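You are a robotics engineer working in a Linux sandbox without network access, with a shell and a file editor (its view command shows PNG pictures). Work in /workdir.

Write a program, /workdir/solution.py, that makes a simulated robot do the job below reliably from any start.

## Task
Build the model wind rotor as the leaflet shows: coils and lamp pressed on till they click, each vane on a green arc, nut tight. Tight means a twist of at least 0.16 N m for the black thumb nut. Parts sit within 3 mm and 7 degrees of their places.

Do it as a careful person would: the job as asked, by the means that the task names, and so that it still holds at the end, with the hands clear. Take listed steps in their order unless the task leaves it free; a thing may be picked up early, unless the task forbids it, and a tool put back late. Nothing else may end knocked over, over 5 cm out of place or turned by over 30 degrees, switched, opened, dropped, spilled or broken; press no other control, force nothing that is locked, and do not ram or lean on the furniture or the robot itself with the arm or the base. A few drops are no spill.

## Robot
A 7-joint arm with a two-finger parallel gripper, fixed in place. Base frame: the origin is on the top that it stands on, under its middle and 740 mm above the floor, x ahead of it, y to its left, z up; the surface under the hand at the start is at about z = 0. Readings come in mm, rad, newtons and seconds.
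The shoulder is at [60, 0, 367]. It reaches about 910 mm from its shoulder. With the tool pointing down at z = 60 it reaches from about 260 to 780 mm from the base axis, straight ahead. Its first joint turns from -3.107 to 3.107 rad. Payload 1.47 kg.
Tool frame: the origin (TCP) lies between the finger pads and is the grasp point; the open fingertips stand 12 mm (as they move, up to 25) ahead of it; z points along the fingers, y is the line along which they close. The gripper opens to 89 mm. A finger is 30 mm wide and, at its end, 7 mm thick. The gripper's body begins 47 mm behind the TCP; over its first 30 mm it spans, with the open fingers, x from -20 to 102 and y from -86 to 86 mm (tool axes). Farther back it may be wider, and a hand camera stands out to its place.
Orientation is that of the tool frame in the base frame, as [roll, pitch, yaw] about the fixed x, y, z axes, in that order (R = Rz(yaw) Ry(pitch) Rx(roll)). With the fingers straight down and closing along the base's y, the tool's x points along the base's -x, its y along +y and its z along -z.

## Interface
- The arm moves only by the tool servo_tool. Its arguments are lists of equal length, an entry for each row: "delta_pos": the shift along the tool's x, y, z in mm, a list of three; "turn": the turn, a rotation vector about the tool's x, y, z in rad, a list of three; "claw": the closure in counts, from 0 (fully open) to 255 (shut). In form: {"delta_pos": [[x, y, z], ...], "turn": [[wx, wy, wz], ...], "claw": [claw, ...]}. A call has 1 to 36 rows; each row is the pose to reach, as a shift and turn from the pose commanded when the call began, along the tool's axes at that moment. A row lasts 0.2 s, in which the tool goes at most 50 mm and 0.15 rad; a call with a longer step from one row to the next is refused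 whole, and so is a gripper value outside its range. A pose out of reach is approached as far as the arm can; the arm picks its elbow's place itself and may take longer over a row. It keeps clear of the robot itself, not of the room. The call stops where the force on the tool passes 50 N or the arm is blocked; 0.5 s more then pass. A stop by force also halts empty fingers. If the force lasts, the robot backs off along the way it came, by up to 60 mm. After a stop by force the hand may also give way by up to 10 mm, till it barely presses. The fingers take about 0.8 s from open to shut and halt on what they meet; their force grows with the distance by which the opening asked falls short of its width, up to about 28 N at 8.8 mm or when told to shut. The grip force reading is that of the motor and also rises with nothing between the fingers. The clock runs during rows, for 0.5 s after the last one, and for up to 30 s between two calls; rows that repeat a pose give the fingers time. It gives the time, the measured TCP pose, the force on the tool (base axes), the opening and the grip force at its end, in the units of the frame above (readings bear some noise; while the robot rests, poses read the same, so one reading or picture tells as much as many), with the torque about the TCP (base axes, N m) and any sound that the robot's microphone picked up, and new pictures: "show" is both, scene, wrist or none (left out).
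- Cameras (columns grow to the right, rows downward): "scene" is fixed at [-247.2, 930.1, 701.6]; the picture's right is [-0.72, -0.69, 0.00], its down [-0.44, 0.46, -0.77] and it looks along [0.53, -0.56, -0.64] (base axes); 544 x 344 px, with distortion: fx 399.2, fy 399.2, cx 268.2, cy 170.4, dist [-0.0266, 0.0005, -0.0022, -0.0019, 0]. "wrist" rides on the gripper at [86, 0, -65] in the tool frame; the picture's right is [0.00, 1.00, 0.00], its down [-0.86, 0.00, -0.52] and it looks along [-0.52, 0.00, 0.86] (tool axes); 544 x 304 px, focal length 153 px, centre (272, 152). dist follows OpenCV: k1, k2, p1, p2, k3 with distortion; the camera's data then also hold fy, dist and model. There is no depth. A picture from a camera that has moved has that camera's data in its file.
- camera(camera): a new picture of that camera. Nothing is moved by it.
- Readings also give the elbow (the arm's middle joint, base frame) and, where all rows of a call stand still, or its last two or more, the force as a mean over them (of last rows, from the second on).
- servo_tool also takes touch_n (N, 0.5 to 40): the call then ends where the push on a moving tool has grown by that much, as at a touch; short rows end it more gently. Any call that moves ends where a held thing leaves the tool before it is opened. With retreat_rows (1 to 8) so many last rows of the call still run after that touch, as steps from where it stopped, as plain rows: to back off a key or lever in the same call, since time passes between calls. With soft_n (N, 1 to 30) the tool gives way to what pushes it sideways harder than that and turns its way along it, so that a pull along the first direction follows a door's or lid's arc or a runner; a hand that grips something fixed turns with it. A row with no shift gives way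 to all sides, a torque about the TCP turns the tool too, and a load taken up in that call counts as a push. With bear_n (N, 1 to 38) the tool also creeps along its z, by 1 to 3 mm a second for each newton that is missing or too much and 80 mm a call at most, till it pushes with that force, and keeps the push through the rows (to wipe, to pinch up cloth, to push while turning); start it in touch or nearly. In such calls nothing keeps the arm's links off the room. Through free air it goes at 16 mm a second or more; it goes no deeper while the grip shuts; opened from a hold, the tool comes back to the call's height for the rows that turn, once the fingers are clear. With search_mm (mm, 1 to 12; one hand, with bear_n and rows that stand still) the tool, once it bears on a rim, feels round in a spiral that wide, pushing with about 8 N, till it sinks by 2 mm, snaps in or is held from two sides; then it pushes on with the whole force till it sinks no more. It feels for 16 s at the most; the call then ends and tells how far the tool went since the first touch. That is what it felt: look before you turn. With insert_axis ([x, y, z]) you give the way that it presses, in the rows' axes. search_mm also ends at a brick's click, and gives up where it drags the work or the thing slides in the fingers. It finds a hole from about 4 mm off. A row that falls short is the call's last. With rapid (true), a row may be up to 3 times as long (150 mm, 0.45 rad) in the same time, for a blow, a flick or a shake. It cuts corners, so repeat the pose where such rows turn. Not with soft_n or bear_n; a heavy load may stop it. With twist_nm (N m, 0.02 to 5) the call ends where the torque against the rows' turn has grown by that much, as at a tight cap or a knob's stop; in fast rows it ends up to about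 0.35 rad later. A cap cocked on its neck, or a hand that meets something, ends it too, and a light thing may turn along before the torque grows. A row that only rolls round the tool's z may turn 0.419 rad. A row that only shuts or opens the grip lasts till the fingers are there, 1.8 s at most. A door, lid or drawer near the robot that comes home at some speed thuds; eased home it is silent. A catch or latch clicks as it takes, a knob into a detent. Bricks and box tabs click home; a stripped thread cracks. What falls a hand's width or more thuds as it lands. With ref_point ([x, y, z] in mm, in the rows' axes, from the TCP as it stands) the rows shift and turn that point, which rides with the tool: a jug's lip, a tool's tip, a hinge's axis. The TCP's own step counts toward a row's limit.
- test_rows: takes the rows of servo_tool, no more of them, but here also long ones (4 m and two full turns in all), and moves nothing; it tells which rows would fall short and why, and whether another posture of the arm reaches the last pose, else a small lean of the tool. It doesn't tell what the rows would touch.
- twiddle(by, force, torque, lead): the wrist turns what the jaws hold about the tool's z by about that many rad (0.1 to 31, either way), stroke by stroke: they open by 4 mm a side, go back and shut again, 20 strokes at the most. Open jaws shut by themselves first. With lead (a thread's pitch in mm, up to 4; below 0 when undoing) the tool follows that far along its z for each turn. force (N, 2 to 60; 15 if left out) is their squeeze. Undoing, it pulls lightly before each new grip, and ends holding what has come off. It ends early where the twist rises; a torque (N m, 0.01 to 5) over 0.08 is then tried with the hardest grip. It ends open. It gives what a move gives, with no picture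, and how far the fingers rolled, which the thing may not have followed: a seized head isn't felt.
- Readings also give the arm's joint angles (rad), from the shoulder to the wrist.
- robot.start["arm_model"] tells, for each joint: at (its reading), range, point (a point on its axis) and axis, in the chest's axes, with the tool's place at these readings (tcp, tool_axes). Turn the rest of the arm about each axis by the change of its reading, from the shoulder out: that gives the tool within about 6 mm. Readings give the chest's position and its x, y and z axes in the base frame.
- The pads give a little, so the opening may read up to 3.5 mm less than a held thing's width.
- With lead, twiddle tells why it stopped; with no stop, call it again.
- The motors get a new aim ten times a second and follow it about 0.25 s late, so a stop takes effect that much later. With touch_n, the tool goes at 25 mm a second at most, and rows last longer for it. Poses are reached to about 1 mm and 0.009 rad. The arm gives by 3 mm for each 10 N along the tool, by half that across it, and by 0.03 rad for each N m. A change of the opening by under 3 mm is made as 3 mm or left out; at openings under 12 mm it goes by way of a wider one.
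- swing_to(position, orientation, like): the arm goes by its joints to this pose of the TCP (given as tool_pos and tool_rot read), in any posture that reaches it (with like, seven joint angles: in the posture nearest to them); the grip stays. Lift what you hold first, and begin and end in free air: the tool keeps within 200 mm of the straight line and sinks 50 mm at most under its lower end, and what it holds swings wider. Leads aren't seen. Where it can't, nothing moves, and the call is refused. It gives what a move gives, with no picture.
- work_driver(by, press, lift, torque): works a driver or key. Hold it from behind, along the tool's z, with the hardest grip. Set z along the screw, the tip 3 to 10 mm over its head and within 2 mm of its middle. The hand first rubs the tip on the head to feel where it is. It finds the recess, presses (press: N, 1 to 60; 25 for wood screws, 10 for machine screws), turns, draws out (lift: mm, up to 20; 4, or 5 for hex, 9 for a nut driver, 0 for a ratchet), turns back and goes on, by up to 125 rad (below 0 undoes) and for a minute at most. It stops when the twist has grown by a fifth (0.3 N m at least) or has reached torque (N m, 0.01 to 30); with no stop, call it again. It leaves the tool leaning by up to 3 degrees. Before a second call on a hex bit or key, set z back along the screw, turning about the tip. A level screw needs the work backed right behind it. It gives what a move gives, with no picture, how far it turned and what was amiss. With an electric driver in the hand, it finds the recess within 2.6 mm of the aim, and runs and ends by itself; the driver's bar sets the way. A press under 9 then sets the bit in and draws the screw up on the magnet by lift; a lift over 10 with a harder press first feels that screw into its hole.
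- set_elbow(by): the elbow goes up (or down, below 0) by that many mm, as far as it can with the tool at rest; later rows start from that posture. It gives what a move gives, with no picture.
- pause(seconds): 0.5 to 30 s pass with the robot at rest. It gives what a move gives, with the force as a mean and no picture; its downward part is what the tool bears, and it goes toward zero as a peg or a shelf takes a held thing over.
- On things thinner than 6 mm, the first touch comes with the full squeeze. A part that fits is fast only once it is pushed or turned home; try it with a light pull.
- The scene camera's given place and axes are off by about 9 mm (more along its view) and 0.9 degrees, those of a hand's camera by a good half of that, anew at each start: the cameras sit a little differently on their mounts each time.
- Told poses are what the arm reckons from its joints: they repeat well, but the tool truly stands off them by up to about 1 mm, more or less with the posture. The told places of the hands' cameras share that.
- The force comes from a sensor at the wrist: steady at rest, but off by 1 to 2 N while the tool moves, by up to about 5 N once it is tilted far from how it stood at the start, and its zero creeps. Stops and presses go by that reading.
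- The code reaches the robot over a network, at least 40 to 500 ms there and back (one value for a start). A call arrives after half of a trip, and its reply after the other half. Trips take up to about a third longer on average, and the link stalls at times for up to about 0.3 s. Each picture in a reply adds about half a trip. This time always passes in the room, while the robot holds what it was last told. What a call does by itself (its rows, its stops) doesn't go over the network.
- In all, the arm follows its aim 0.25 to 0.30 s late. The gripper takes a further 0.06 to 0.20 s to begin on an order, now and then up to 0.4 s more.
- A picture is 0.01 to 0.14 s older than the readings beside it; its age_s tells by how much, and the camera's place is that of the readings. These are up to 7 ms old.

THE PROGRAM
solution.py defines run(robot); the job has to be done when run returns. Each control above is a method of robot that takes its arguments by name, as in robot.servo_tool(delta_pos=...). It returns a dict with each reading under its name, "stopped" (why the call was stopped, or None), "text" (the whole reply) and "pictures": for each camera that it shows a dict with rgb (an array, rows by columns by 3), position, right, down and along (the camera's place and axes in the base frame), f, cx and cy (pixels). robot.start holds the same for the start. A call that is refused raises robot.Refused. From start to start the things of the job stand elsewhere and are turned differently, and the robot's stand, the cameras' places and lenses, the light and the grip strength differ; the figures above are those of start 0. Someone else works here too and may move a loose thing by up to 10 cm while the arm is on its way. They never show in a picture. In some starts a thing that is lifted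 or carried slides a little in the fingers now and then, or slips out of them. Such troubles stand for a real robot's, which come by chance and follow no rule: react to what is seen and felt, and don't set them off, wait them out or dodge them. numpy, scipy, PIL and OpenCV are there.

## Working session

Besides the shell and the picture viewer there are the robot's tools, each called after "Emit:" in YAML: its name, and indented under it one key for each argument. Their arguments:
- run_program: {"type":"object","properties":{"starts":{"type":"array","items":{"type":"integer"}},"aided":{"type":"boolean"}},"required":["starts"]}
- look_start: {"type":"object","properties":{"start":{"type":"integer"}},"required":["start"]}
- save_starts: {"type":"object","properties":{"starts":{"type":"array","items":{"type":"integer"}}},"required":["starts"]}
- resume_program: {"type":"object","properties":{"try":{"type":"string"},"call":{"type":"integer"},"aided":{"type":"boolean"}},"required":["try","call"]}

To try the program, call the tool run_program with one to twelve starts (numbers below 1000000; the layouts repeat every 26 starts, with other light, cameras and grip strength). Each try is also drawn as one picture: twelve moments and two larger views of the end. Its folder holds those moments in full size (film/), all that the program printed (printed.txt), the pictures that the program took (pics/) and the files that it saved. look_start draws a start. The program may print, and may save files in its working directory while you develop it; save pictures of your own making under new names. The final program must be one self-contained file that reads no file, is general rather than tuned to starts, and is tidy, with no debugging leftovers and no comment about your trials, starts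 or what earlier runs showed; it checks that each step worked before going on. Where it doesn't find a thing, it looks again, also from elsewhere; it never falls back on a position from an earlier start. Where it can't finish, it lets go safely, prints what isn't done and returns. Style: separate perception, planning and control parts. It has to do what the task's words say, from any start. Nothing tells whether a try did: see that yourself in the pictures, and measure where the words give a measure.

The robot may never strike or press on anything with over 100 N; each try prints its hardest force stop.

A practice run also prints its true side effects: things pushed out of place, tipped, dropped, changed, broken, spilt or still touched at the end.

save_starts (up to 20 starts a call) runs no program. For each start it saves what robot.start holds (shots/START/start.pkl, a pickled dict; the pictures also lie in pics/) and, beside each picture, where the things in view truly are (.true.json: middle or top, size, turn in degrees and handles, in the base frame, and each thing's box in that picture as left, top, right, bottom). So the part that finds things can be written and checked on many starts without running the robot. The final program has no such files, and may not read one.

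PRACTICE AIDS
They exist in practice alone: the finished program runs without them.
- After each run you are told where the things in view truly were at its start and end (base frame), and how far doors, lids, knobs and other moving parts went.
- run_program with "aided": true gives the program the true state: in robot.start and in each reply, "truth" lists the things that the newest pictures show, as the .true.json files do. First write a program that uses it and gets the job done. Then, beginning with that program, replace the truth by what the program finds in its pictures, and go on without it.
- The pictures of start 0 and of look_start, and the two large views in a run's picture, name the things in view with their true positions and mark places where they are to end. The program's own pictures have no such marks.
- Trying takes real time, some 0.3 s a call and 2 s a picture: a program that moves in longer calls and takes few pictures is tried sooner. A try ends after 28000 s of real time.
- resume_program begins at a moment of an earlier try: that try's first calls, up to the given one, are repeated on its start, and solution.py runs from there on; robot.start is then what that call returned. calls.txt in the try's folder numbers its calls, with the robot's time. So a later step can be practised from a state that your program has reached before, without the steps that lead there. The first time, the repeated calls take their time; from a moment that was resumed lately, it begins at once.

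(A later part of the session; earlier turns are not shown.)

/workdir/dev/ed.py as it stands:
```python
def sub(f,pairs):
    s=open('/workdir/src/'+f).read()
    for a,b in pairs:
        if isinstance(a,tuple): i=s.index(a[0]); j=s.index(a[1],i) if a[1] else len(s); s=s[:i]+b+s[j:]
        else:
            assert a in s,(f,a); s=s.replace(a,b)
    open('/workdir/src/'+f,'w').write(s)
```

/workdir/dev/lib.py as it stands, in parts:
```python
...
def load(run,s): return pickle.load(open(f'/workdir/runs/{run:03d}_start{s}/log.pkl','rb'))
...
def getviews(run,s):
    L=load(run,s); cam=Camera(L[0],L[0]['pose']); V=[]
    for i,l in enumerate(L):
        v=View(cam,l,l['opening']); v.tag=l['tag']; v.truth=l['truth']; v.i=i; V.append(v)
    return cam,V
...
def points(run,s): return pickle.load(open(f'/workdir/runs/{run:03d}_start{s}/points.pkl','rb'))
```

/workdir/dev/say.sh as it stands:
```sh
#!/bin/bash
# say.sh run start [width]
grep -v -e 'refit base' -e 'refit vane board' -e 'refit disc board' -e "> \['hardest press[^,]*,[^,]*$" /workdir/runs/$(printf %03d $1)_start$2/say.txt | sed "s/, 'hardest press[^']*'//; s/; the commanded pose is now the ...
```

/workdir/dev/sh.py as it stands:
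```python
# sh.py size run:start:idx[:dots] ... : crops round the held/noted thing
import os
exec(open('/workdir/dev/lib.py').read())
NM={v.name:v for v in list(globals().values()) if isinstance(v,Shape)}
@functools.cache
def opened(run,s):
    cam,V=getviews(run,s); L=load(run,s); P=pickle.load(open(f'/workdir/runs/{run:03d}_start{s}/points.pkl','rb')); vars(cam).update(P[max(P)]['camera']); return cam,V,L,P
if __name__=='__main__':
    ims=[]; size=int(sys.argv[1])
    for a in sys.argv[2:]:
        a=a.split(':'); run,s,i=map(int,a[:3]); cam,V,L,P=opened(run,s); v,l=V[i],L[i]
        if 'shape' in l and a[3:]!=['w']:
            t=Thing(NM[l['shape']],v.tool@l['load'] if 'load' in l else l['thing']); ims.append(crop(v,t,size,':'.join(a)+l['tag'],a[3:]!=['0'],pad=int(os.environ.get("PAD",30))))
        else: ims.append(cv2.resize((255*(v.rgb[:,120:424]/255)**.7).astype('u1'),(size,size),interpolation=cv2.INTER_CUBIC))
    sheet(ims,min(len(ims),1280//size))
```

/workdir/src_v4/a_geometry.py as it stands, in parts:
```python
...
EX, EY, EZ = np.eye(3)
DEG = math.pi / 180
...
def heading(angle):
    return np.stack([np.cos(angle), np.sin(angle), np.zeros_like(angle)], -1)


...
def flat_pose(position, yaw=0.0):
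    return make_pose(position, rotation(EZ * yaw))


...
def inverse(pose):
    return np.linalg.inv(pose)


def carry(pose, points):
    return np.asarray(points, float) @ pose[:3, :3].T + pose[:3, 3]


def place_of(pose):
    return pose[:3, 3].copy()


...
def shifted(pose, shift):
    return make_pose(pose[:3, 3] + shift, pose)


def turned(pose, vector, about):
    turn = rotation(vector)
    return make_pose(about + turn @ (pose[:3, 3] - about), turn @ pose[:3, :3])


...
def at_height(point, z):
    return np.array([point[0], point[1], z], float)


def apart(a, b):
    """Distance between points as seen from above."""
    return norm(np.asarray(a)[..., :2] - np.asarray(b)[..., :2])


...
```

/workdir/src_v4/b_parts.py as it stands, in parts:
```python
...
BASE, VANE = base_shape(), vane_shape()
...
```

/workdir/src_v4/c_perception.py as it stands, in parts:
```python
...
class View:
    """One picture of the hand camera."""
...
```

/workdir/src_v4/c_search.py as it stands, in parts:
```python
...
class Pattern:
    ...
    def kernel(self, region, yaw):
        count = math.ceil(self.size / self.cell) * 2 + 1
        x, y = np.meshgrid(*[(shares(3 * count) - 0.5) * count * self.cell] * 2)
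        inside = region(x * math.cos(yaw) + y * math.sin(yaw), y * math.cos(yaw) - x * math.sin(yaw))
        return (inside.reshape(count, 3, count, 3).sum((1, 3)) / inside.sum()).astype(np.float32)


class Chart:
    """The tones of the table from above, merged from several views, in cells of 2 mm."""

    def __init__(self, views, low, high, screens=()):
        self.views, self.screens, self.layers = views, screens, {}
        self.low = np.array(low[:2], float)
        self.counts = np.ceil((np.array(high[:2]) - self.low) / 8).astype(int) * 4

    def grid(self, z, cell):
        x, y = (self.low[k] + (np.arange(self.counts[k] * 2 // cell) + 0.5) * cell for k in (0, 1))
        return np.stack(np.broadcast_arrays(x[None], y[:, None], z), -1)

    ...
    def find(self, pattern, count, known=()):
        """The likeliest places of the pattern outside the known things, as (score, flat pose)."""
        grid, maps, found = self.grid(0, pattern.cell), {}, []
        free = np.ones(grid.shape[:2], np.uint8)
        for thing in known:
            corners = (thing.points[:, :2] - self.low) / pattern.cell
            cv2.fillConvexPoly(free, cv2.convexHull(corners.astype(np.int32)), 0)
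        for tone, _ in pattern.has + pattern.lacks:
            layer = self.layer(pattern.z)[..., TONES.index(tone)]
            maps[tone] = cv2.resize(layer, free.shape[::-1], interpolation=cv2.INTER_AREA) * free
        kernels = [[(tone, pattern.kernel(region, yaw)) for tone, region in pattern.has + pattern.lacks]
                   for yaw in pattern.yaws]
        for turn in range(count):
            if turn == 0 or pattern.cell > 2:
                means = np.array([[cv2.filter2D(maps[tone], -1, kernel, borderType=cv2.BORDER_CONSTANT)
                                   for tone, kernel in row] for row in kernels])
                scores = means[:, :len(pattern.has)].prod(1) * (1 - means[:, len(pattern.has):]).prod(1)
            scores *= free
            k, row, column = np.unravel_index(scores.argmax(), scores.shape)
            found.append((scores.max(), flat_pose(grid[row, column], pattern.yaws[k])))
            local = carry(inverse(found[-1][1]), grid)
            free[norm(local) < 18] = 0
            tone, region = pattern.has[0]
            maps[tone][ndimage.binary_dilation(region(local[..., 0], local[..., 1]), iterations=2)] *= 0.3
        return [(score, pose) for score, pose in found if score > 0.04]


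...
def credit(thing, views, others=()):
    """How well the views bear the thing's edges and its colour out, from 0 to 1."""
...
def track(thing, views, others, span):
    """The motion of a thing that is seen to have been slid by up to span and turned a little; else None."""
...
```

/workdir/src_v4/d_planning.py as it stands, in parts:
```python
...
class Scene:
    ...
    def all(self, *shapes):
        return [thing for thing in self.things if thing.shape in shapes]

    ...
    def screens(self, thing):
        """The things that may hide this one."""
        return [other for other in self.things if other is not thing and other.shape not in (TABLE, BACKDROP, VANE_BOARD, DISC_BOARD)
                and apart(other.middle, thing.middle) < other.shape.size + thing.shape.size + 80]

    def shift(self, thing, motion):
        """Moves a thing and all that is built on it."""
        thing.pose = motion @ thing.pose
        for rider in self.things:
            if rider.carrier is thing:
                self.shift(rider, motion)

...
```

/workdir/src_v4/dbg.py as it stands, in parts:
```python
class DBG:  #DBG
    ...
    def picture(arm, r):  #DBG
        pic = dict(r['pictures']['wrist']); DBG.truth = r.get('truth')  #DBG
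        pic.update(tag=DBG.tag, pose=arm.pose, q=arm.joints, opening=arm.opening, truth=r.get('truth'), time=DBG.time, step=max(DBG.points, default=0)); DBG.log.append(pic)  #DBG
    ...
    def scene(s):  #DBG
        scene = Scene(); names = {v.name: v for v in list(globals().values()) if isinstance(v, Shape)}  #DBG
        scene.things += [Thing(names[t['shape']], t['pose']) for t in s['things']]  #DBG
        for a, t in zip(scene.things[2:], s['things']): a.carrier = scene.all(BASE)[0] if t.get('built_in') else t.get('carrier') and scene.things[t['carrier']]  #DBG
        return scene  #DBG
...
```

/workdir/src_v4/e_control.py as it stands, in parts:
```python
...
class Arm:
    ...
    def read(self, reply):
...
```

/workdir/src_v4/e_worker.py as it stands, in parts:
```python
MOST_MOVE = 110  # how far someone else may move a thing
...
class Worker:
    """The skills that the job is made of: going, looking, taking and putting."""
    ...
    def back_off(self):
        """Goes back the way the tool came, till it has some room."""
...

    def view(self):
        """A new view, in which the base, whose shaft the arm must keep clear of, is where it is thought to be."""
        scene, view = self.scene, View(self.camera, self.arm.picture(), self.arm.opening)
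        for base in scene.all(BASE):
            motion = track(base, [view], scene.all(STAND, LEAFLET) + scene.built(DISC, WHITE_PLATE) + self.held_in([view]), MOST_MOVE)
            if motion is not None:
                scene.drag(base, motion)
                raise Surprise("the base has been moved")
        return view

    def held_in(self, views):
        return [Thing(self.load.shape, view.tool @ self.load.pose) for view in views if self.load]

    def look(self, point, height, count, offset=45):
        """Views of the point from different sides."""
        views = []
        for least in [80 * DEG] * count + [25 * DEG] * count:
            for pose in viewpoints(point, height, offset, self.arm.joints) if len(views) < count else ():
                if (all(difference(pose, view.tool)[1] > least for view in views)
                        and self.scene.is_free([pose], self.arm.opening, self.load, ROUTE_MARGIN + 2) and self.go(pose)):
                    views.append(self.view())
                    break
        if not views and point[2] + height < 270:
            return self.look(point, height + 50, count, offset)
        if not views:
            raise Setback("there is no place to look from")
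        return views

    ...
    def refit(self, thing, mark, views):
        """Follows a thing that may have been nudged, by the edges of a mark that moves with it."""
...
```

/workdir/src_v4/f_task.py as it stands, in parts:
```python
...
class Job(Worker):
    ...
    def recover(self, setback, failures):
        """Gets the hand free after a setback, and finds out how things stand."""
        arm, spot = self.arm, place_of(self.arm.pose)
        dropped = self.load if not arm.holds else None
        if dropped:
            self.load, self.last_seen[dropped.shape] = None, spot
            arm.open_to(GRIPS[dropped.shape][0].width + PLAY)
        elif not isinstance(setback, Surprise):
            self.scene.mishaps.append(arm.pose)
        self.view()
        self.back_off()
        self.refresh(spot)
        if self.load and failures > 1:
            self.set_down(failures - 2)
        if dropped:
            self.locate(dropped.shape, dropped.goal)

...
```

```bash
cd /workdir; dev/say.sh 22 52 170 | grep -v "track base" | awk '$1>=641 && $1<=1220' | grep -v -e "sink" -e "> \['stopped: touch" | head -90
```

```text
641 #63 review 0.72 [-0.1 0.5 -0.7] 0.0 ERR[0.5 -0.5 0.5] tilt 0
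641 #63 ===== 10 vane
649 #65 inspect vane -> vane 0.78 [394.4 446.8 17.6] [-0.1 -0.8 0.1]  ERR[0.4 -0.2 -0.4] yaw 0.3 tilt 99
658 #66 pre 0.82 ERR[0.4 -0.2 -0.6] yaw 0.4 tilt 99 [1.2 0.9 -0 1.4 -0.5 1.2 2.6] cost 0.26 0.19
666 #66 gripped 43.7 [0.8 0.7 -1.9] [0.3 -0.5 2.9]
677 #67 load [48, 48, 0, 0] [-0 -0 0] [-0 0 0] ERR[1 -0.4 1.4] yaw 1.2 tilt 180
677 #67 refit holes 0.33 0.81 [0.9 1.5 0 ] 0.06 
692 #69 inspect vane -> vane 0.62 [335.9 657.2 57.3] [0.4 0.5 -0 ] level ERR[-0.1 0.2 0.3] yaw 0.2 tilt 180
697 #70 pre 0.74 ERR[-0.1 0.2 0.3] yaw 0.3 tilt 180 [1.2 0.9 -0 1.3 0.1 0.8 -0.5] cost 0.0 0.0
703 #70 gripped 19.6 [-0.1 0.4 -0.1] [0.5 0.4 0.3]
714 #71 load [69, 69, 0, 0] [-0 0 0] [0 -0 -0] ERR[0.4 -0.6 1 ] yaw -0.3 tilt 179
714 #71 refit white plate 0.75 0.84 [0 0.5 0 ] -0.18 ERR[0.2 0.4 -0 ] yaw -0.4 tilt 0
726 #72 SETBACK the base has been moved
732 #75 refit white plate 0.17 0.18 [-0.7 0.8 -0 ] -0.72 ERR[-18.1 25.6 -0 ] yaw 6.0 tilt 0
746 #77 inspect vane -> vane 0.76 [436.9 603.3 18.2] [1.6 0.7 0.1]  ERR[-0.1 -0.7 0.2] yaw -0.2 tilt 93
755 #78 pre 0.76 ERR[-0.1 -0.6 0.1] yaw -0.3 tilt 93 [1.1 1 0 1.3 -0.5 0.8 -1.6] cost 1.71 1.7
762 #78 gripped 28.3 [-0.5 -0.1 -1.6] [-0.7 -0.6 9.6]
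763 #78 SETBACK the fingers missed the vane
770 #81 round vane 2 0.81 [5 0.3 -1.2] ERR[0.9 0.7 -1.1] yaw -0.3 tilt 93
770 #81 round thumb nut 2 0.61 [3.7 2.9 -0 ] 
782 #83 inspect vane -> vane 0.82 [441.7 603.7 17.9] [-0.2 0 -0.9]  ERR[0.7 0.7 -0.1] yaw -0.2 tilt 93
793 #84 pre 0.82 ERR[0.6 0.7 -0.1] yaw -0.2 tilt 93 [1.2 1 -0 1.3 -0.5 0.8 1.4] cost 2.66 1.7
799 #84 gripped 28.3 [0.5 0.5 -0.9] [0.4 -0.1 9.7]
801 #84 SETBACK the fingers missed the vane
809 #87 track vane board 0.26 0.8 [1.4 2.9 -0 ] 
809 #87 round vane 2 0.0 [0.3 -0.3 -1.7] ERR[-5.1 40.4 -3.8] yaw 88.1 tilt 90
809 #87 round vane 1 0.84 [0.2 3 -1.6] ERR[-0.3 1.4 -1.9] yaw 0.1 tilt 90
809 #87 round thumb nut 2 0.65 [1.9 2.7 -0 ] 
809 #87 round collar 2 0.73 [1.2 2.8 -0 ] ERR[-0.2 -0.2 -0.5] tilt 0
826 #89 inspect vane -> vane 0.79 [330.6 719.7 17.5] [1.1 2.4 -0.2]  ERR[0.6 0.7 -0.5] yaw 0.1 tilt 90
837 #90 pre 0.71 ERR[0.3 0.5 0.5] yaw 0.1 tilt 90 [1.3 1.2 0 1 -0.9 0.8 -1.4] cost 2.61 0.72
845 #90 gripped 44.4 [-1 0.6 -1.7] [1.5 -0.6 4.1]
852 #91 SETBACK the base has been moved
860 #94 load [17, 17, 0, 0] [-0 -0 -0] [-0 -0 -0] ERR[-1.6 5.3 4.7] yaw 10.9 tilt 125
866 #95 load [20, 20, 0, 0] [-0 -0 -0] [-0 0 -0] ERR[6.1 4.6 3.5] yaw 11.1 tilt 89
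880 #97 inspect vane -> vane 0.75 [43.6 479.9 10.4] [-6.4 -5.1 0.8]  ERR[-0.4 -0.1 0.4] yaw -0.2 tilt 90
886 #98 pre 0.76 ERR[-0.4 -0 0.3] yaw -0.3 tilt 90 [1.5 1 0 1.3 0.1 1.5 0.2] cost 0.76 0.72
895 #98 gripped 43.7 [-1.4 0.1 -1.2] [0.5 1.3 2.5]
904 #99 load [51, 51, 0, 0] [0 0 -0] [0 -0 -0] ERR[-0.4 0.4 0.6] yaw -2.2 tilt 179
904 #99 refit holes 0.0 0.0 [0 0 0] 0.0 
919 #101 inspect vane -> vane 0.6 [336.8 660 57.3] [0.9 -0.7 -0 ] level ERR[-0.2 0 0.3] yaw -1.1 tilt 180
919 #101 round collar 2 0.0 [-1.2 -2.9 0 ] ERR[76.5 18 -0.5] tilt 0
922 #102 pre 0.63 ERR[-0.3 -0 0.3] yaw -0.8 tilt 180 [1.1 0.9 0.1 1.2 0 0.8 -0.5] cost 0.0 0.0
928 #102 gripped 19.6 [-0.1 -0.2 -0.5] [0.8 1 0.2]
938 #103 SETBACK the base has been moved
947 #105 SETBACK the base has been moved
957 #108 track disc board 0.3 0.36 [-0.5 -0.9 0 ] 
957 #108 refit white plate 0.48 0.76 [0.2 -1 0 ] 1.01 ERR[-0.4 -0.4 0 ] yaw 0.1 tilt 0
957 #108 load [61, 61, 0, 0] [-0 -0 -0] [0 0 0] ERR[0.6 -0.2 1.5] yaw -0.9 tilt 168
974 #108 > ['heard: thud']
981 #110 inspect vane -> vane 0.11 [0.2 443.6 51.7] [2.3 0.4 -0 ] level ERR[-11.8 -56.4 41.7] yaw -82.0 tilt 90
988 #113 candidates [(([295., 298., 100]), U, (0.82)), (([12., 501., 10]), L, (0.58)), (([12., 501., 10]), L, (0.57)), (([12., 501., 9]), L, (0.57)), (([12., 501., 9]), L
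1008 #115 inspect vane -> vane 0.48 [292.4 297.3 100 ] [-2.5 -0.3 -0 ] level ERR[-0.6 -0.7 0 ] yaw 0.9 tilt 180
1008 #115 SETBACK a part was not where it had been
1017 #118 refit white plate 0.49 0.79 [0.8 0.1 0 ] -0.02 ERR[0.5 -0.3 0 ] yaw 0.1 tilt 0
1017 #118 round vane 2 0.42 [0.5 0 0 ] ERR[-0.1 -0.7 0 ] yaw 0.3 tilt 180
1023 #120 inspect vane -> vane 0.45 [292.3 297.5 100 ] [-0.1 0.3 -0 ] level ERR[-0.7 -0.5 0 ] yaw 0.6 tilt 180
1031 #122 refit white plate 0.6 0.77 [-0.7 0.5 0 ] -0.05 ERR[0.4 0.1 0 ] yaw 0.0 tilt 0
1031 #122 review 0.51 [0 -0.3 -0.5] -1.16 ERR[-0.7 -0 0 ] yaw 0.6 tilt 180
1031 #122 ===== 11 vane
1052 #124 inspect vane -> vane 0.78 [477.9 726.9 14.8] [0.3 -0.4 0 ]  ERR[0.9 -0.1 -0.2] yaw 0.3 tilt 90
1060 #126 inspect vane -> vane 0.04 [314.5 266.6 100 ] [5.6 -5.4 -0 ] level ERR[21.5 -31.4 -0 ] yaw -1.9 tilt 180
1069 #128 inspect vane -> vane 0.79 [447.2 562.7 19.8] [-0.2 -0.2 0.8]  ERR[0.2 -0.3 -0.2] yaw 0.2 tilt 90
1079 #128 pull [446.7 596.3 60.9] [-0 0.3 -0.9] [-0.4 25 0 ]
1082 #128 pressing [-0.1 0.4 -2.6] [1 1.4 2.5]
1083 #128 pulled [-0.4 24.2 -5.5] [0.8 1.1 0.1]
1090 #130 inspect vane -> vane 0.49 [443.2 579.8 28.6] [-2.8 -7 7.9]  ERR[-4.8 3.8 8.6] yaw -0.3 tilt 90
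1100 #131 pre 0.09 ERR[-4.8 3.8 8.7] yaw -0.7 tilt 90 [0.8 1 -0.1 1.8 -1 -0.6 0.2] cost 1.76 1.51
1100 #131 SETBACK the vane is no longer where it was
1108 #134 round vane 2 0.79 [4 -3.8 -10.8] ERR[-0.8 0 -2.1] yaw 0.2 tilt 90
1120 #136 inspect vane -> vane 0.35 [4.1 504.8 9.9] [4.5 6.5 5.1]  ERR[-7.9 4.8 -0.1] yaw 1.7 tilt 90
1134 #138 inspect vane -> vane 0.81 [448.5 576 19.3] [0.3 0.1 1.1]  ERR[0.5 0 -0.7] yaw 0.4 tilt 90
1146 #138 pull [-6.6 480.9 62.4] [-0.4 -0.4 -0.8] [-82.4 -56.6 0 ]
1150 #138 pressing [0.4 0.1 -24.5] [0.7 0.6 0 ]
1154 #138 pulled [-82.9 -56.9 -24 ] [0.8 0.6 -0.3]
1180 #140 inspect vane -> vane 0.0 [-77.8 448.5 16 ] [0.9 0.7 2.4]  ERR[-80.8 -53.5 5 ] yaw 8.3 tilt 90
1195 #140 pull [446.5 609.4 59 ] [-0.1 0.3 -0.9] [-16.5 18.8 0 ]
1197 #140 pressing [-0.8 1.3 -1.5] [-0.4 1.1 2.3]
1199 #140 pulled [-16.2 18.7 -3.4] [0.8 0.7 -0.1]
1208 #142 inspect vane -> vane 0.47 [437 587.6 25.5] [4.3 -6.6 5.6]  ERR[-9 4.6 5.5] yaw -0.3 tilt 90
1216 #143 pre 0.16 ERR[-9 4.1 5.5] yaw -0.2 tilt 90 [0.9 0.9 -0 1.8 -0.6 -0.3 -0.2] cost 3.54 3.19
1216 #143 SETBACK the vane is no longer where it was
```

```bash
cd /workdir && PAD=40 python3 dev/sh.py 320 22:52:76 22:52:77 22:52:78 22:52:84 22:52:124 22:52:128 22:52:130 22:52:136
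```

```text
(no output)
```

View /workdir/v/a.png

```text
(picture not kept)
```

```bash
cd /workdir && f(){ dev/say.sh 22 $1 190 | grep -v "track base" | awk -v a=$2 -v b=$3 '$1>=a && $1<=b' | grep -v -e "> \['stopped: touch" ; }; echo 54; f 54 455 562; f 54 926 1125; echo 58; f 58 551 600; echo 48; f 48 100 243; echo 56; f 56 788 850
```

```text
54
475 #55 candidates [(([351., -34., 31]), U, (0.48)), (([325., 94., 35]), L, (0.41)), (([318., 168., 19]), L, (0.35)), (([357., 194., 19]), L, (0.33)), (([345., 90., 35]), L, (0.32))]
492 #57 inspect coil -> coil 0.58 [351.1 -33.7 31 ] [0.5 0.6 -0 ] level ERR[0.1 0.3 -0 ] tilt 0
501 #58 pre 0.62 ERR[-0.1 0.2 -0 ] tilt 0 [-0.4 0.2 -0 2.6 0.8 0.8 0.4] cost 0.2 0.2
510 #58 gripped 25.7 [-0.5 -0.4 -0.2] [-1.2 1.9 -0.3]
524 #59 load [46, 46, 0, 0] [-0 -0 -0] [-0 0 -0] ERR[-0.1 0.7 0.2] tilt 0
529 #59 sink 4.5 False [-0.6 -0.6 9.9] [0.3 -1.1 0.4]
547 #59 > ['went: [-2.2, -2.2, -1.1]']
547 #59 search [-1.6 -2.6 0.3] [2.7 1.7 7.8]
561 #59 > ['heard: snap']
561 #59 press [1 0.6 -2.8] [1.9 0.8 15.3] -0.84
562 #59 ===== 6 bearing
936 #102 inspect vane -> vane 0.75 [268.8 289.4 14.5] [-0.5 0.8 -5.5]  ERR[-1.2 -0.6 -1.5] yaw 0.1 tilt 90
948 #103 pre 0.79 ERR[-1.2 -0.7 -1.8] yaw 0.1 tilt 90 [0.5 0.5 0 2.3 0.8 1 -2.7] cost 0.22 0.19
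956 #103 gripped 43.5 [1.4 0.2 -0.9] [-0.3 0.3 0.9]
965 #104 load [48, 49, 0, 0] [-0 1.1 0.8] [4 0 -0] ERR[-2.5 -0 0.2] yaw -2.8 tilt 179
965 #104 refit holes 0.5 0.54 [-1.1 0.3 0 ] -0.0 
970 #104 sink -2 False [0.6 -0.3 4.9] [0.5 -0.9 1.7]
971 #104 sink -2 False [0.4 -0.2 4.9] [0.4 -1.2 1.6]
975 #104 sink -2 False [0.2 0.2 4.9] [0.3 -1.4 1.9]
977 #104 sink -2 False [0.5 0.3 5 ] [0.3 -1.1 2 ]
981 #104 sink -2 False [-0.7 0.4 4.8] [-0.3 -0.9 2 ]
982 #104 sink -2 False [-0.1 0.5 4.8] [0.2 -0.9 1.8]
986 #104 sink -2 False [-1 0.2 4.7] [0.3 -0.8 2.1]
987 #104 sink -2 False [-0.7 0.2 4.8] [0.5 -0.8 1.9]
990 #104 sink -2 False [2.1 0 4.8] [0.2 -0.8 1.7]
991 #104 sink -2 False [1.9 0.1 4.8] [0.3 -1 1.9]
995 #104 sink -2 False [-1.4 -0.1 4.5] [0.4 -0.8 1.6]
996 #104 sink -2 False [-1.3 -0.1 4.5] [0.4 -0.9 1.8]
999 #104 sink -2 False [-1.7 -0.2 4.7] [-0.3 -0.8 2 ]
1001 #104 sink -2 False [-1.5 -0.3 4.7] [-0.4 -0.9 2.1]
1005 #104 sink -2 False [1.5 0 4.4] [-0.1 -1.2 2.1]
1006 #104 sink -2 False [1.9 0 4.4] [-0.1 -1.3 2.2]
1010 #104 sink -2 False [1.8 -0.4 4.5] [0 -1 2.4]
1011 #104 sink -2 False [2 -0.5 4.5] [0.5 -0.7 1.9]
1016 #104 sink -2 False [0.4 0.5 4.4] [0.3 -0.7 2.1]
1017 #104 sink -2 False [0.4 0.5 4.3] [0.2 -1.3 2.1]
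1023 #104 sink -2 False [-0.7 0.2 4.7] [0 -0.4 1.9]
1024 #104 sink -2 False [-0.5 0.1 4.8] [-0.1 -0.3 1.5]
1028 #104 sink -2 False [-0 2 4.3] [0 -1 2.1]
1029 #104 sink -2 False [0.1 1.9 4.3] [0.5 -1.2 1.4]
1034 #104 sink -2 False [0.1 -1.4 4.5] [0.4 -0.9 1.5]
1035 #104 sink -2 False [-0.1 -1.7 4.5] [0.5 -0.9 1.9]
1038 #104 sink -2 False [-2.9 0.2 4.3] [0.6 -0.7 1.7]
1039 #104 sink -2 False [-2.8 0.1 4.3] [0.4 -1.1 1.9]
1044 #104 sink -2 False [3 -0.1 4.2] [0.3 -0.9 1.9]
1045 #104 sink -2 False [3.1 -0.2 4.2] [0.3 -1.2 2.2]
1050 #104 sink -2 False [-0.9 2 4 ] [-0.1 -1.2 1.6]
1051 #104 sink -2 False [-0.6 1.9 4 ] [0.4 -1.2 1.8]
1056 #104 sink -2 False [0.4 0.7 4.2] [0 -1.4 2.4]
1057 #104 sink -2 False [0.5 0.8 4.2] [0.2 -0.9 1.7]
1060 #104 sink -1.5 False [-0.6 0.1 4.3] [0.3 -0.9 1.6]
1077 #104 > ['went: [-0.1, 0.0, -6.0]' SANK]
1077 #104 search [-1.3 0.7 -1.4] [0.6 -1.1 2.1]
1089 #106 inspect vane -> vane 0.59 [333.7 234.7 57.3] [-0.1 -0.5 -0 ] level ERR[-0.3 -0.3 0.3] yaw -2.0 tilt 180
1093 #107 pre 0.46 ERR[-0.3 -0.3 0.3] yaw -1.0 tilt 180 [0.7 0.1 0.1 2.5 -0.2 0.7 -0.6] cost 0.0 0.0
1100 #107 gripped 19.7 [0.2 0 -0.2] [0.1 0 0.8]
1108 #108 load [69, 69, 0, 0] [0 -0 -0] [0 0 -0] ERR[-0.5 -0.5 1.4] yaw 0.4 tilt 180
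1108 #108 refit white plate 0.53 0.53 [0 0 0] -0.22 ERR[-0.4 -0.2 0 ] yaw 0.2 tilt 0
1111 #108 sink -2 False [0.7 0 0.5] [0.2 -0.2 1.2]
1124 #110 refit white plate 0.61 0.61 [0.1 -0.2 0 ] 0.05 ERR[-0.8 -0.4 0 ] yaw 0.3 tilt 0
1124 #110 review 0.53 [0.6 -0.5 0.6] 1.78 ERR[-0.7 0.9 0 ] yaw 0.2 tilt 180
1124 #110 ===== 12 vane
58
562 #53 inspect white plate -> white plate 0.84 [171.9 -141.8 15 ] [0.1 0.1 -0 ] level ERR[-0.1 0.2 0 ] yaw -0.5 tilt 0
568 #54 pre 0.65 ERR[-0.1 0.2 0 ] yaw -0.6 tilt 0 [-0.8 0.2 -0 2.7 -0.1 0.8 -0 ] cost 0.0 0.0
575 #54 gripped 30.8 [-0.3 0.2 0.6] [-0.6 -0.2 -1.3]
576 #54 no route [412.5 -28.4 232 ] [([67], ([-0.82, 0.25, 0 , 2.7 , -0.11, 0.77, -0.03])), ([276, 310], ([-0.06, 0.21, 0 , 2.06, -0.02, 1.45, -0.03]))]
576 #54 no route [395.5 -44.7 232 ] [([67], ([-0.82, 0.25, 0 , 2.7 , -0.11, 0.77, -0.03])), ([276, 310], ([-0.44, -0.11, 0 , 2.5 , 0.59, 1.1 , 0.78]))]
576 #54 no route [396.2 -11.4 232 ] [([67], ([-0.82, 0.25, 0 , 2.7 , -0.11, 0.77, -0.03])), ([276, 310], ([0.29, -0.17, 0 , 2.56, -0.65, 1.05, -0.85]))]
576 #54 SETBACK there is no way to the white plate's place
588 #57 load [71, 71, 0, 0] [0.4 -0 0.5] [-0 0.2 0.2] ERR[-0 -0.2 0.4] yaw -7.2 tilt 28
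595 #58 load [76, 76, 0, 0] [0.1 0.1 -0 ] [0.1 -0.1 -0.3] ERR[-0.3 -0 0.5] yaw -0.6 tilt 0
595 #58 refit magnet disc 0.84 0.84 [0.1 0 -0 ] -0.07 ERR[-0.1 -0 -0 ] yaw -0.3 tilt 0
48
112 #21 inspect lamp -> lamp 0.51 [299.9 306.4 11.4] [-5.5 -0.5 -5.4]  ERR[-1.1 0.4 -4.6] tilt 94
120 #23 inspect vane -> vane 0.75 [322 333.9 22.5] [-0.1 0.2 -0.5]  ERR[-1 -0.1 -0.5] yaw -0.2 tilt 99
120 #23 round lamp 2 0.48 [-0.6 0.1 -1.7] ERR[-1.8 0.6 -3.3] tilt 94
130 #24 pre 0.71 ERR[-1 -0.3 -0.9] yaw -0.1 tilt 99 [0.6 0.6 0.1 2 0.5 1 -2.7] cost 0.23 0.19
138 #24 gripped 43.5 [1.5 -0.1 -1.4] [0 0 0.3]
149 #25 load [56, 56, 0, 0] [-0 0 0] [-0 0 0] ERR[-0.8 -0.8 -0.3] yaw 1.1 tilt 178
149 #25 refit holes 0.68 0.71 [-0.3 0.4 -0 ] 0.0 
152 #25 sink -2 False [0.3 0.5 4.4] [-0.3 0.5 0.7]
153 #25 sink -2 False [0.3 0.1 4.4] [-0.2 -0.1 0.8]
159 #25 sink -2 False [0.1 -0.3 3.8] [-0.2 -0.2 1.1]
160 #25 sink -2 False [0.3 0 3.8] [-0.3 -0.2 1.4]
163 #25 sink -2 False [-0.1 -0.1 4.2] [-0.1 0.2 1.1]
165 #25 sink -2 False [0.1 -0.1 4.2] [-0.2 0.5 0.9]
170 #25 sink -2 True [-1.5 0.3 -1.1] [-0.1 0.1 0.9]
185 #27 inspect lamp -> lamp 0.61 [301.5 304.8 16.8] [2.2 -1.7 1.2]  ERR[-0.5 -1.2 0.8] tilt 94
194 #28 pre 0.58 ERR[-0.6 -1.2 0.6] tilt 94 [1.3 0.6 0.1 2.7 1 -0.7 0.6] cost 1.11 0.87
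199 #28 touched [-0.2 0.4 -0.5] [0 -0.4 0.5]
201 #28 gripped 18.8 [-0 0.5 0.6] [-0.3 -0.5 0.8]
212 #29 load [41, 43, 0, 0] [-0 0 -2] [-0 0 0] ERR[-0.3 -0.8 -2 ] tilt 4
217 #29 sink 4.5 False [0.4 -0.5 9.7] [0.8 -0.3 1 ]
224 #29 > ['went: [2.7, -5.8, -9.4]' SANK]
224 #29 search [3.5 -6.1 0.3] [0.7 -0.1 1.1]
240 #29 > ['heard: snap']
240 #29 press [-0.2 -0.1 -4.4] [-3.3 1.9 19.6] -0.94
242 #29 ===== 2 coil
56
799 #81 inspect vane -> vane 0.0 [420.9 -64.5 11.7] [-1 5.3 -7.2]  ERR[77.9 4.5 1.7] yaw 8.3 tilt 90
808 #84 candidates [(([344., -69., 10]), L, (0.87)), (([344., -69., 11]), L, (0.87)), (([332., -332., 77]), L, (0.46))]
823 #86 inspect vane -> vane 0.86 [343.7 -68.9 10.1] [-0.1 0 -0.4]  ERR[0.7 0.1 0.1] yaw 0.2 tilt 90
823 #86 SETBACK a part was not where it had been
833 #89 refit white plate 0.42 0.54 [0.6 0.1 0 ] -0.26 ERR[0.4 -0.7 0 ] yaw 0.2 tilt 0
846 #91 inspect vane -> vane 0.81 [651.2 149.5 14.8] [2 -0.2 -2.8]  ERR[0.2 -0.5 -0.2] yaw 0.0 tilt 90
```

```bash
cd /workdir && cat > /tmp/e.py <<'EOF'
exec(open('dev/ed.py').read())
sub('e_worker.py',[(('    def view(self):','    def held_in'),'''    def view(self):
        return View(self.camera, self.arm.picture(), self.arm.opening)

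''')])
sub('f_task.py',[('''        self.view()
        self.back_off()''','''        self.back_off()''')])
sub('c_search.py',[(('        kernels = [[(tone','            local = carry(inverse(found'),'''        for turn in range(count):
            if turn == 0 or pattern.cell > 2:
                scores, yaws = pattern.match(maps)
            scores *= free
            best = np.unravel_index(scores.argmax(), scores.shape)
            found.append((scores[best], flat_pose(grid[best], yaws[best])))
'''),
('''.astype(np.float32)


class Chart:''','''.astype(np.float32)

    def match(self, maps):
        """For each cell of the tones' maps, the pattern's best score and the yaw that gives it."""
        scores, yaws = 0, 0
        for yaw in self.yaws:
            means = np.array([cv2.filter2D(maps[tone], -1, self.kernel(region, yaw), borderType=cv2.BORDER_CONSTANT)
                              for tone, region in self.has + self.lacks])
            score = means[:len(self.has)].prod(0) * (1 - means[len(self.has):]).prod(0)
            scores, yaws = np.maximum(score, scores), np.where(score > scores, yaw, yaws)
        return scores, yaws


class Chart:''')])
EOF
python3 /tmp/e.py; ./build.sh; for r in 20 21 22; do for d in runs/0${r}_start*; do grep -A1 " load " $d/say.txt | grep -E "refit (base|white|magnet|green)" | awk '{for(i=4;i<=NF;i++) if($i ~ /^[0-9.]+$/){print $4, $(i+1); break}}' | sort -k2 -n | head -4 | tr '\n' ' '; echo $d; done; done; python3 dev/sh.py 420 22:54:32:w 22:56:48:w 22:58:115:w
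```

```text
2327 solution.py
white 0.21 white 0.3 white 0.3 white 0.36 runs/020_start15
base 0.59 base 0.66 green 0.7 white 0.71 runs/020_start18
base 0.49 base 0.58 base 0.59 base 0.62 runs/020_start19
base 0.51 base 0.65 base 0.68 base 0.69 runs/020_start20
white 0.36 white 0.37 white 0.38 white 0.39 runs/020_start21
runs/020_start40
base 0.59 base 0.67 base 0.69 base 0.69 runs/021_start22
base 0.57 green 0.65 white 0.65 base 0.66 runs/021_start41
base 0.17 runs/021_start51
base 0.53 white 0.56 base 0.58 base 0.69 runs/021_start57
base 0.53 base 0.56 white 0.64 green 0.65 runs/021_start60
base 0.48 base 0.58 base 0.58 base 0.7 runs/021_start66
base 0.27 base 0.32 base 0.38 base 0.4 runs/022_start48
white 0.14 base 0.46 base 0.54 base 0.57 runs/022_start52
runs/022_start53
base 0.21 white 0.48 white 0.49 white 0.51 runs/022_start54
runs/022_start55
white 0.16 white 0.22 white 0.23 white 0.31 runs/022_start56
white 0.16 white 0.18 white 0.23 white 0.23 runs/022_start58
runs/022_start77grep: runs/022_start53/say.txt: No such file or directory
grep: runs/022_start55/say.txt: No such file or directory
```

View /workdir/v/a.png

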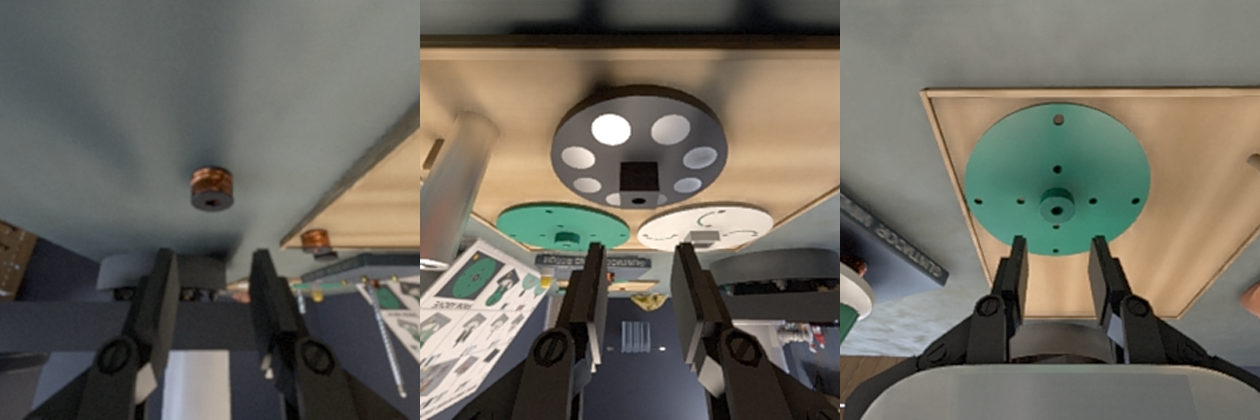

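```bash
cd /workdir && cat > dev/trk.py <<'EOF'
# trk.py run:start ... : track() of base / boards on recorded refresh/review view pairs, from true and displaced priors
exec(open('/workdir/dev/lib.py').read())
from multiprocessing import Pool
def one(a):
    run,s=map(int,a.split(':')); cam,V=getviews(run,s); L=load(run,s); P=points(run,s); vars(cam).update(P[max(P)]['camera'])
    rng=np.random.default_rng(s); out=[]; i=0; n=0
    while i<len(V)-1:
        if V[i].tag in('refresh','review') and V[i+1].tag==V[i].tag and V[i].tool[2,3]>160:
            views=V[i:i+2]; k=max(x for x in P if P[x]['time']<=L[i]['time'] and len(P[x]['things']) or x==-1); i+=2; n+=1
            if k<0 or views[0].tag=='review' and n%3: continue
            for shape,key in ((BASE,'base'),):
                t=[t for v in views for t in v.truth or [] if key in t['name']]
                if not t: continue
                row=[]
                for d in (0,8,30,80):
                    sc=DBG.scene(P[k]); b=sc.all(shape)[0]; true=flat_pose(at_height(t[0]['centre'],0),t[0]['yaw']*DEG)
                    dist=apart(true[:3,3],np.mean([v.tool[:3,3] for v in views],0))
                    if dist>shape.size+120: break
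                    prior=turned(shifted(true,heading(rng.uniform(0,7))*d),EZ*rng.uniform(-.002,.002)*d,place_of(true))
                    sc.shift(b,prior@inverse(b.pose)); DBG.lines.clear()
                    m=track(b,views,sc.screens(b),MOST_MOVE)
                    if m is not None: sc.shift(b,m)
                    w=Worker.__new__(Worker); w.scene=sc; w.load=None; w.refit(b,b,views)
                    row.append('%3.0f(%.2f)'%(apart(b.middle,true[:3,3]),credit(b,views,sc.screens(b))))
                if row: out.append('%s #%d %s step %d d%.0f: '%(a,i-2,views[0].tag,k,dist)+' '.join(row))
            for v in views: v.toned=None; vars(v).pop('slants',0)
        else: i+=1
    print('\n'.join(out),flush=True)
with Pool(2) as p: p.map(one,sys.argv[1:],1)
EOF
OMP_NUM_THREADS=1 timeout 550 python3 dev/trk.py 21:60 21:66 21:51 21:41 22:48 22:56 | cut -c1-100
```

```text
21:66 #89 review step 7 d32:   0(0.76)   8(0.35)   0(0.76)  80(0.12)
21:66 #105 review step 10 d31:   1(0.70)   7(0.51)  30(0.10)  80(0.17)
21:66 #135 review step 13 d32:   0(0.67)   8(0.19)  30(0.36)  80(0.17)
21:60 #35 refresh step 4 d143:   1(0.73)   1(0.73)   0(0.76)   1(0.76)
21:60 #58 review step 7 d32:   0(0.73)   8(0.26)   0(0.73)  80(0.08)
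21:60 #68 refresh step 9 d61:   0(0.74)   8(0.29)   0(0.74)   0(0.74)
21:60 #71 review step 9 d32:   0(0.51)   8(0.34)  30(0.11)  80(0.25)
21:60 #94 review step 11 d32:   0(0.64)   8(0.26)  30(0.21)  80(0.05)
21:60 #102 refresh step 12 d270:   2(0.69)   2(0.69)  24(0.47)  80(0.24)
21:60 #122 review step 13 d32:   0(0.70)   8(0.35)  30(0.15)  80(0.08)
21:60 #143 review step 15 d32:   0(0.68)   8(0.26)  30(0.06)  80(0.05)
21:41 #29 refresh step 2 d228:   1(0.74)   1(0.74)  30(0.14)  80(0.13)
21:41 #39 refresh step 2 d86:   0(0.79)   8(0.29)  30(0.17)   0(0.79)
21:41 #62 review step 6 d32:   0(0.73)   8(0.40)   1(0.73)  80(0.12)
21:41 #78 review step 9 d31:   0(0.40)   8(0.25)  30(0.15)  80(0.19)
21:41 #108 review step 12 d32:   1(0.67)   8(0.32)  30(0.18)  80(0.07)
21:41 #130 review step 15 d31:   0(0.57)   8(0.26)  30(0.10)  80(0.06)
21:51 #45 refresh step 1 d57:   0(0.53)   8(0.28)   0(0.54)  80(0.13)
21:51 #47 refresh step 1 d48:   1(0.52)   8(0.24)   1(0.56)   1(0.52)
21:51 #53 refresh step 1 d53:   1(0.85)   8(0.24)   1(0.85)   1(0.85)
21:51 #59 refresh step 1 d36:   1(0.86)   1(0.86)   1(0.86)   1(0.86)
21:51 #64 refresh step 1 d35:   1(0.87)   8(0.41)   1(0.88)   1(0.87)
21:51 #72 refresh step 1 d118:   0(0.66)   8(0.22)   1(0.72)  80(0.12)
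21:51 #76 refresh step 1 d125:   1(0.84)   8(0.57)   1(0.84)   1(0.85)
21:51 #78 refresh step 1 d9:   0(0.86)   8(0.47)   0(0.86)   0(0.86)
22:56 #59 refresh step 7 d104:   2(0.66)   7(0.48)   2(0.67)  80(0.07)
22:56 #78 review step 9 d31:   0(0.41)   8(0.29)  30(0.14)  80(0.05)
22:56 #88 refresh step 10 d136:   1(0.69)   1(0.62)  30(0.34)  80(0.08)
22:56 #96 refresh step 10 d166:   2(0.85)   7(0.71)  29(0.77)  80(0.07)
22:56 #98 refresh step 10 d185:   0(0.17)   6(0.51)  30(0.14)  80(0.04)
22:56 #110 refresh step 10 d77:   1(0.60)   8(0.23)  30(0.07)  80(0.11)
22:56 #122 review step 10 d33:   1(0.72)   8(0.13)  30(0.08)  80(0.08)
22:56 #143 refresh step 12 d76:   1(0.59)   8(0.19)  30(0.11)  80(0.03)
22:56 #146 review step 12 d82:   0(0.57)   8(0.26)  30(0.07)  80(0.07)
22:56 #149 refresh step 12 d99:   0(0.73)   8(0.12)  30(0.09)  80(0.11)
22:56 #160 refresh step 12 d143:   2(0.80)   2(0.79)  30(0.15)  80(0.22)
22:56 #164 refresh step 12 d174:   2(0.78)   2(0.78)  30(0.11)  80(0.11)
22:56 #166 refresh step 12 d128:   2(0.71)   2(0.72)  30(0.17)  80(0.13)
22:56 #188 refresh step 12 d83:   0(0.64)   8(0.31)  30(0.10)  80(0.14)
22:56 #192 refresh step 12 d35:   0(0.63)  10(0.50)   2(0.65)  80(0.16)
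22:56 #194 refresh step 12 d56:   1(0.65)   9(0.49)  30(0.10)  80(0.13)
22:56 #196 refresh step 12 d107:   1(0.56)   8(0.17)  30(0.13)  80(0.28)
22:56 #202 refresh step 12 d275:   1(0.69)   1(0.69)  30(0.11)  80(0.18)
22:56 #213 refresh step 12 d91:   0(0.53)   8(0.15)  30(0.14)  80(0.19)
22:48 #45 refresh step 2 d49:   1(0.84)   8(0.18)   1(0.84)   1(0.84)
22:48 #55 refresh step 2 d62:   1(0.85)   8(0.21)   1(0.85) 158(0.63)
22:48 #59 refresh step 2 d76:   1(0.68)   8(0.38)   1(0.68)   1(0.68)
22:48 #72 refresh step 2 d56:   1(0.86)   8(0.46)   1(0.86)  80(0.11)
22:48 #81 refresh step 2 d64:   0(0.74)   8(0.20)  30(0.14)  80(0.14)
22:48 #101 refresh step 2 d61:   1(0.84)   8(0.23)   1(0.84)  80(0.15)
22:48 #108 refresh step 2 d63:   1(0.74)   8(0.27)   1(0.74)   1(0.74)
```

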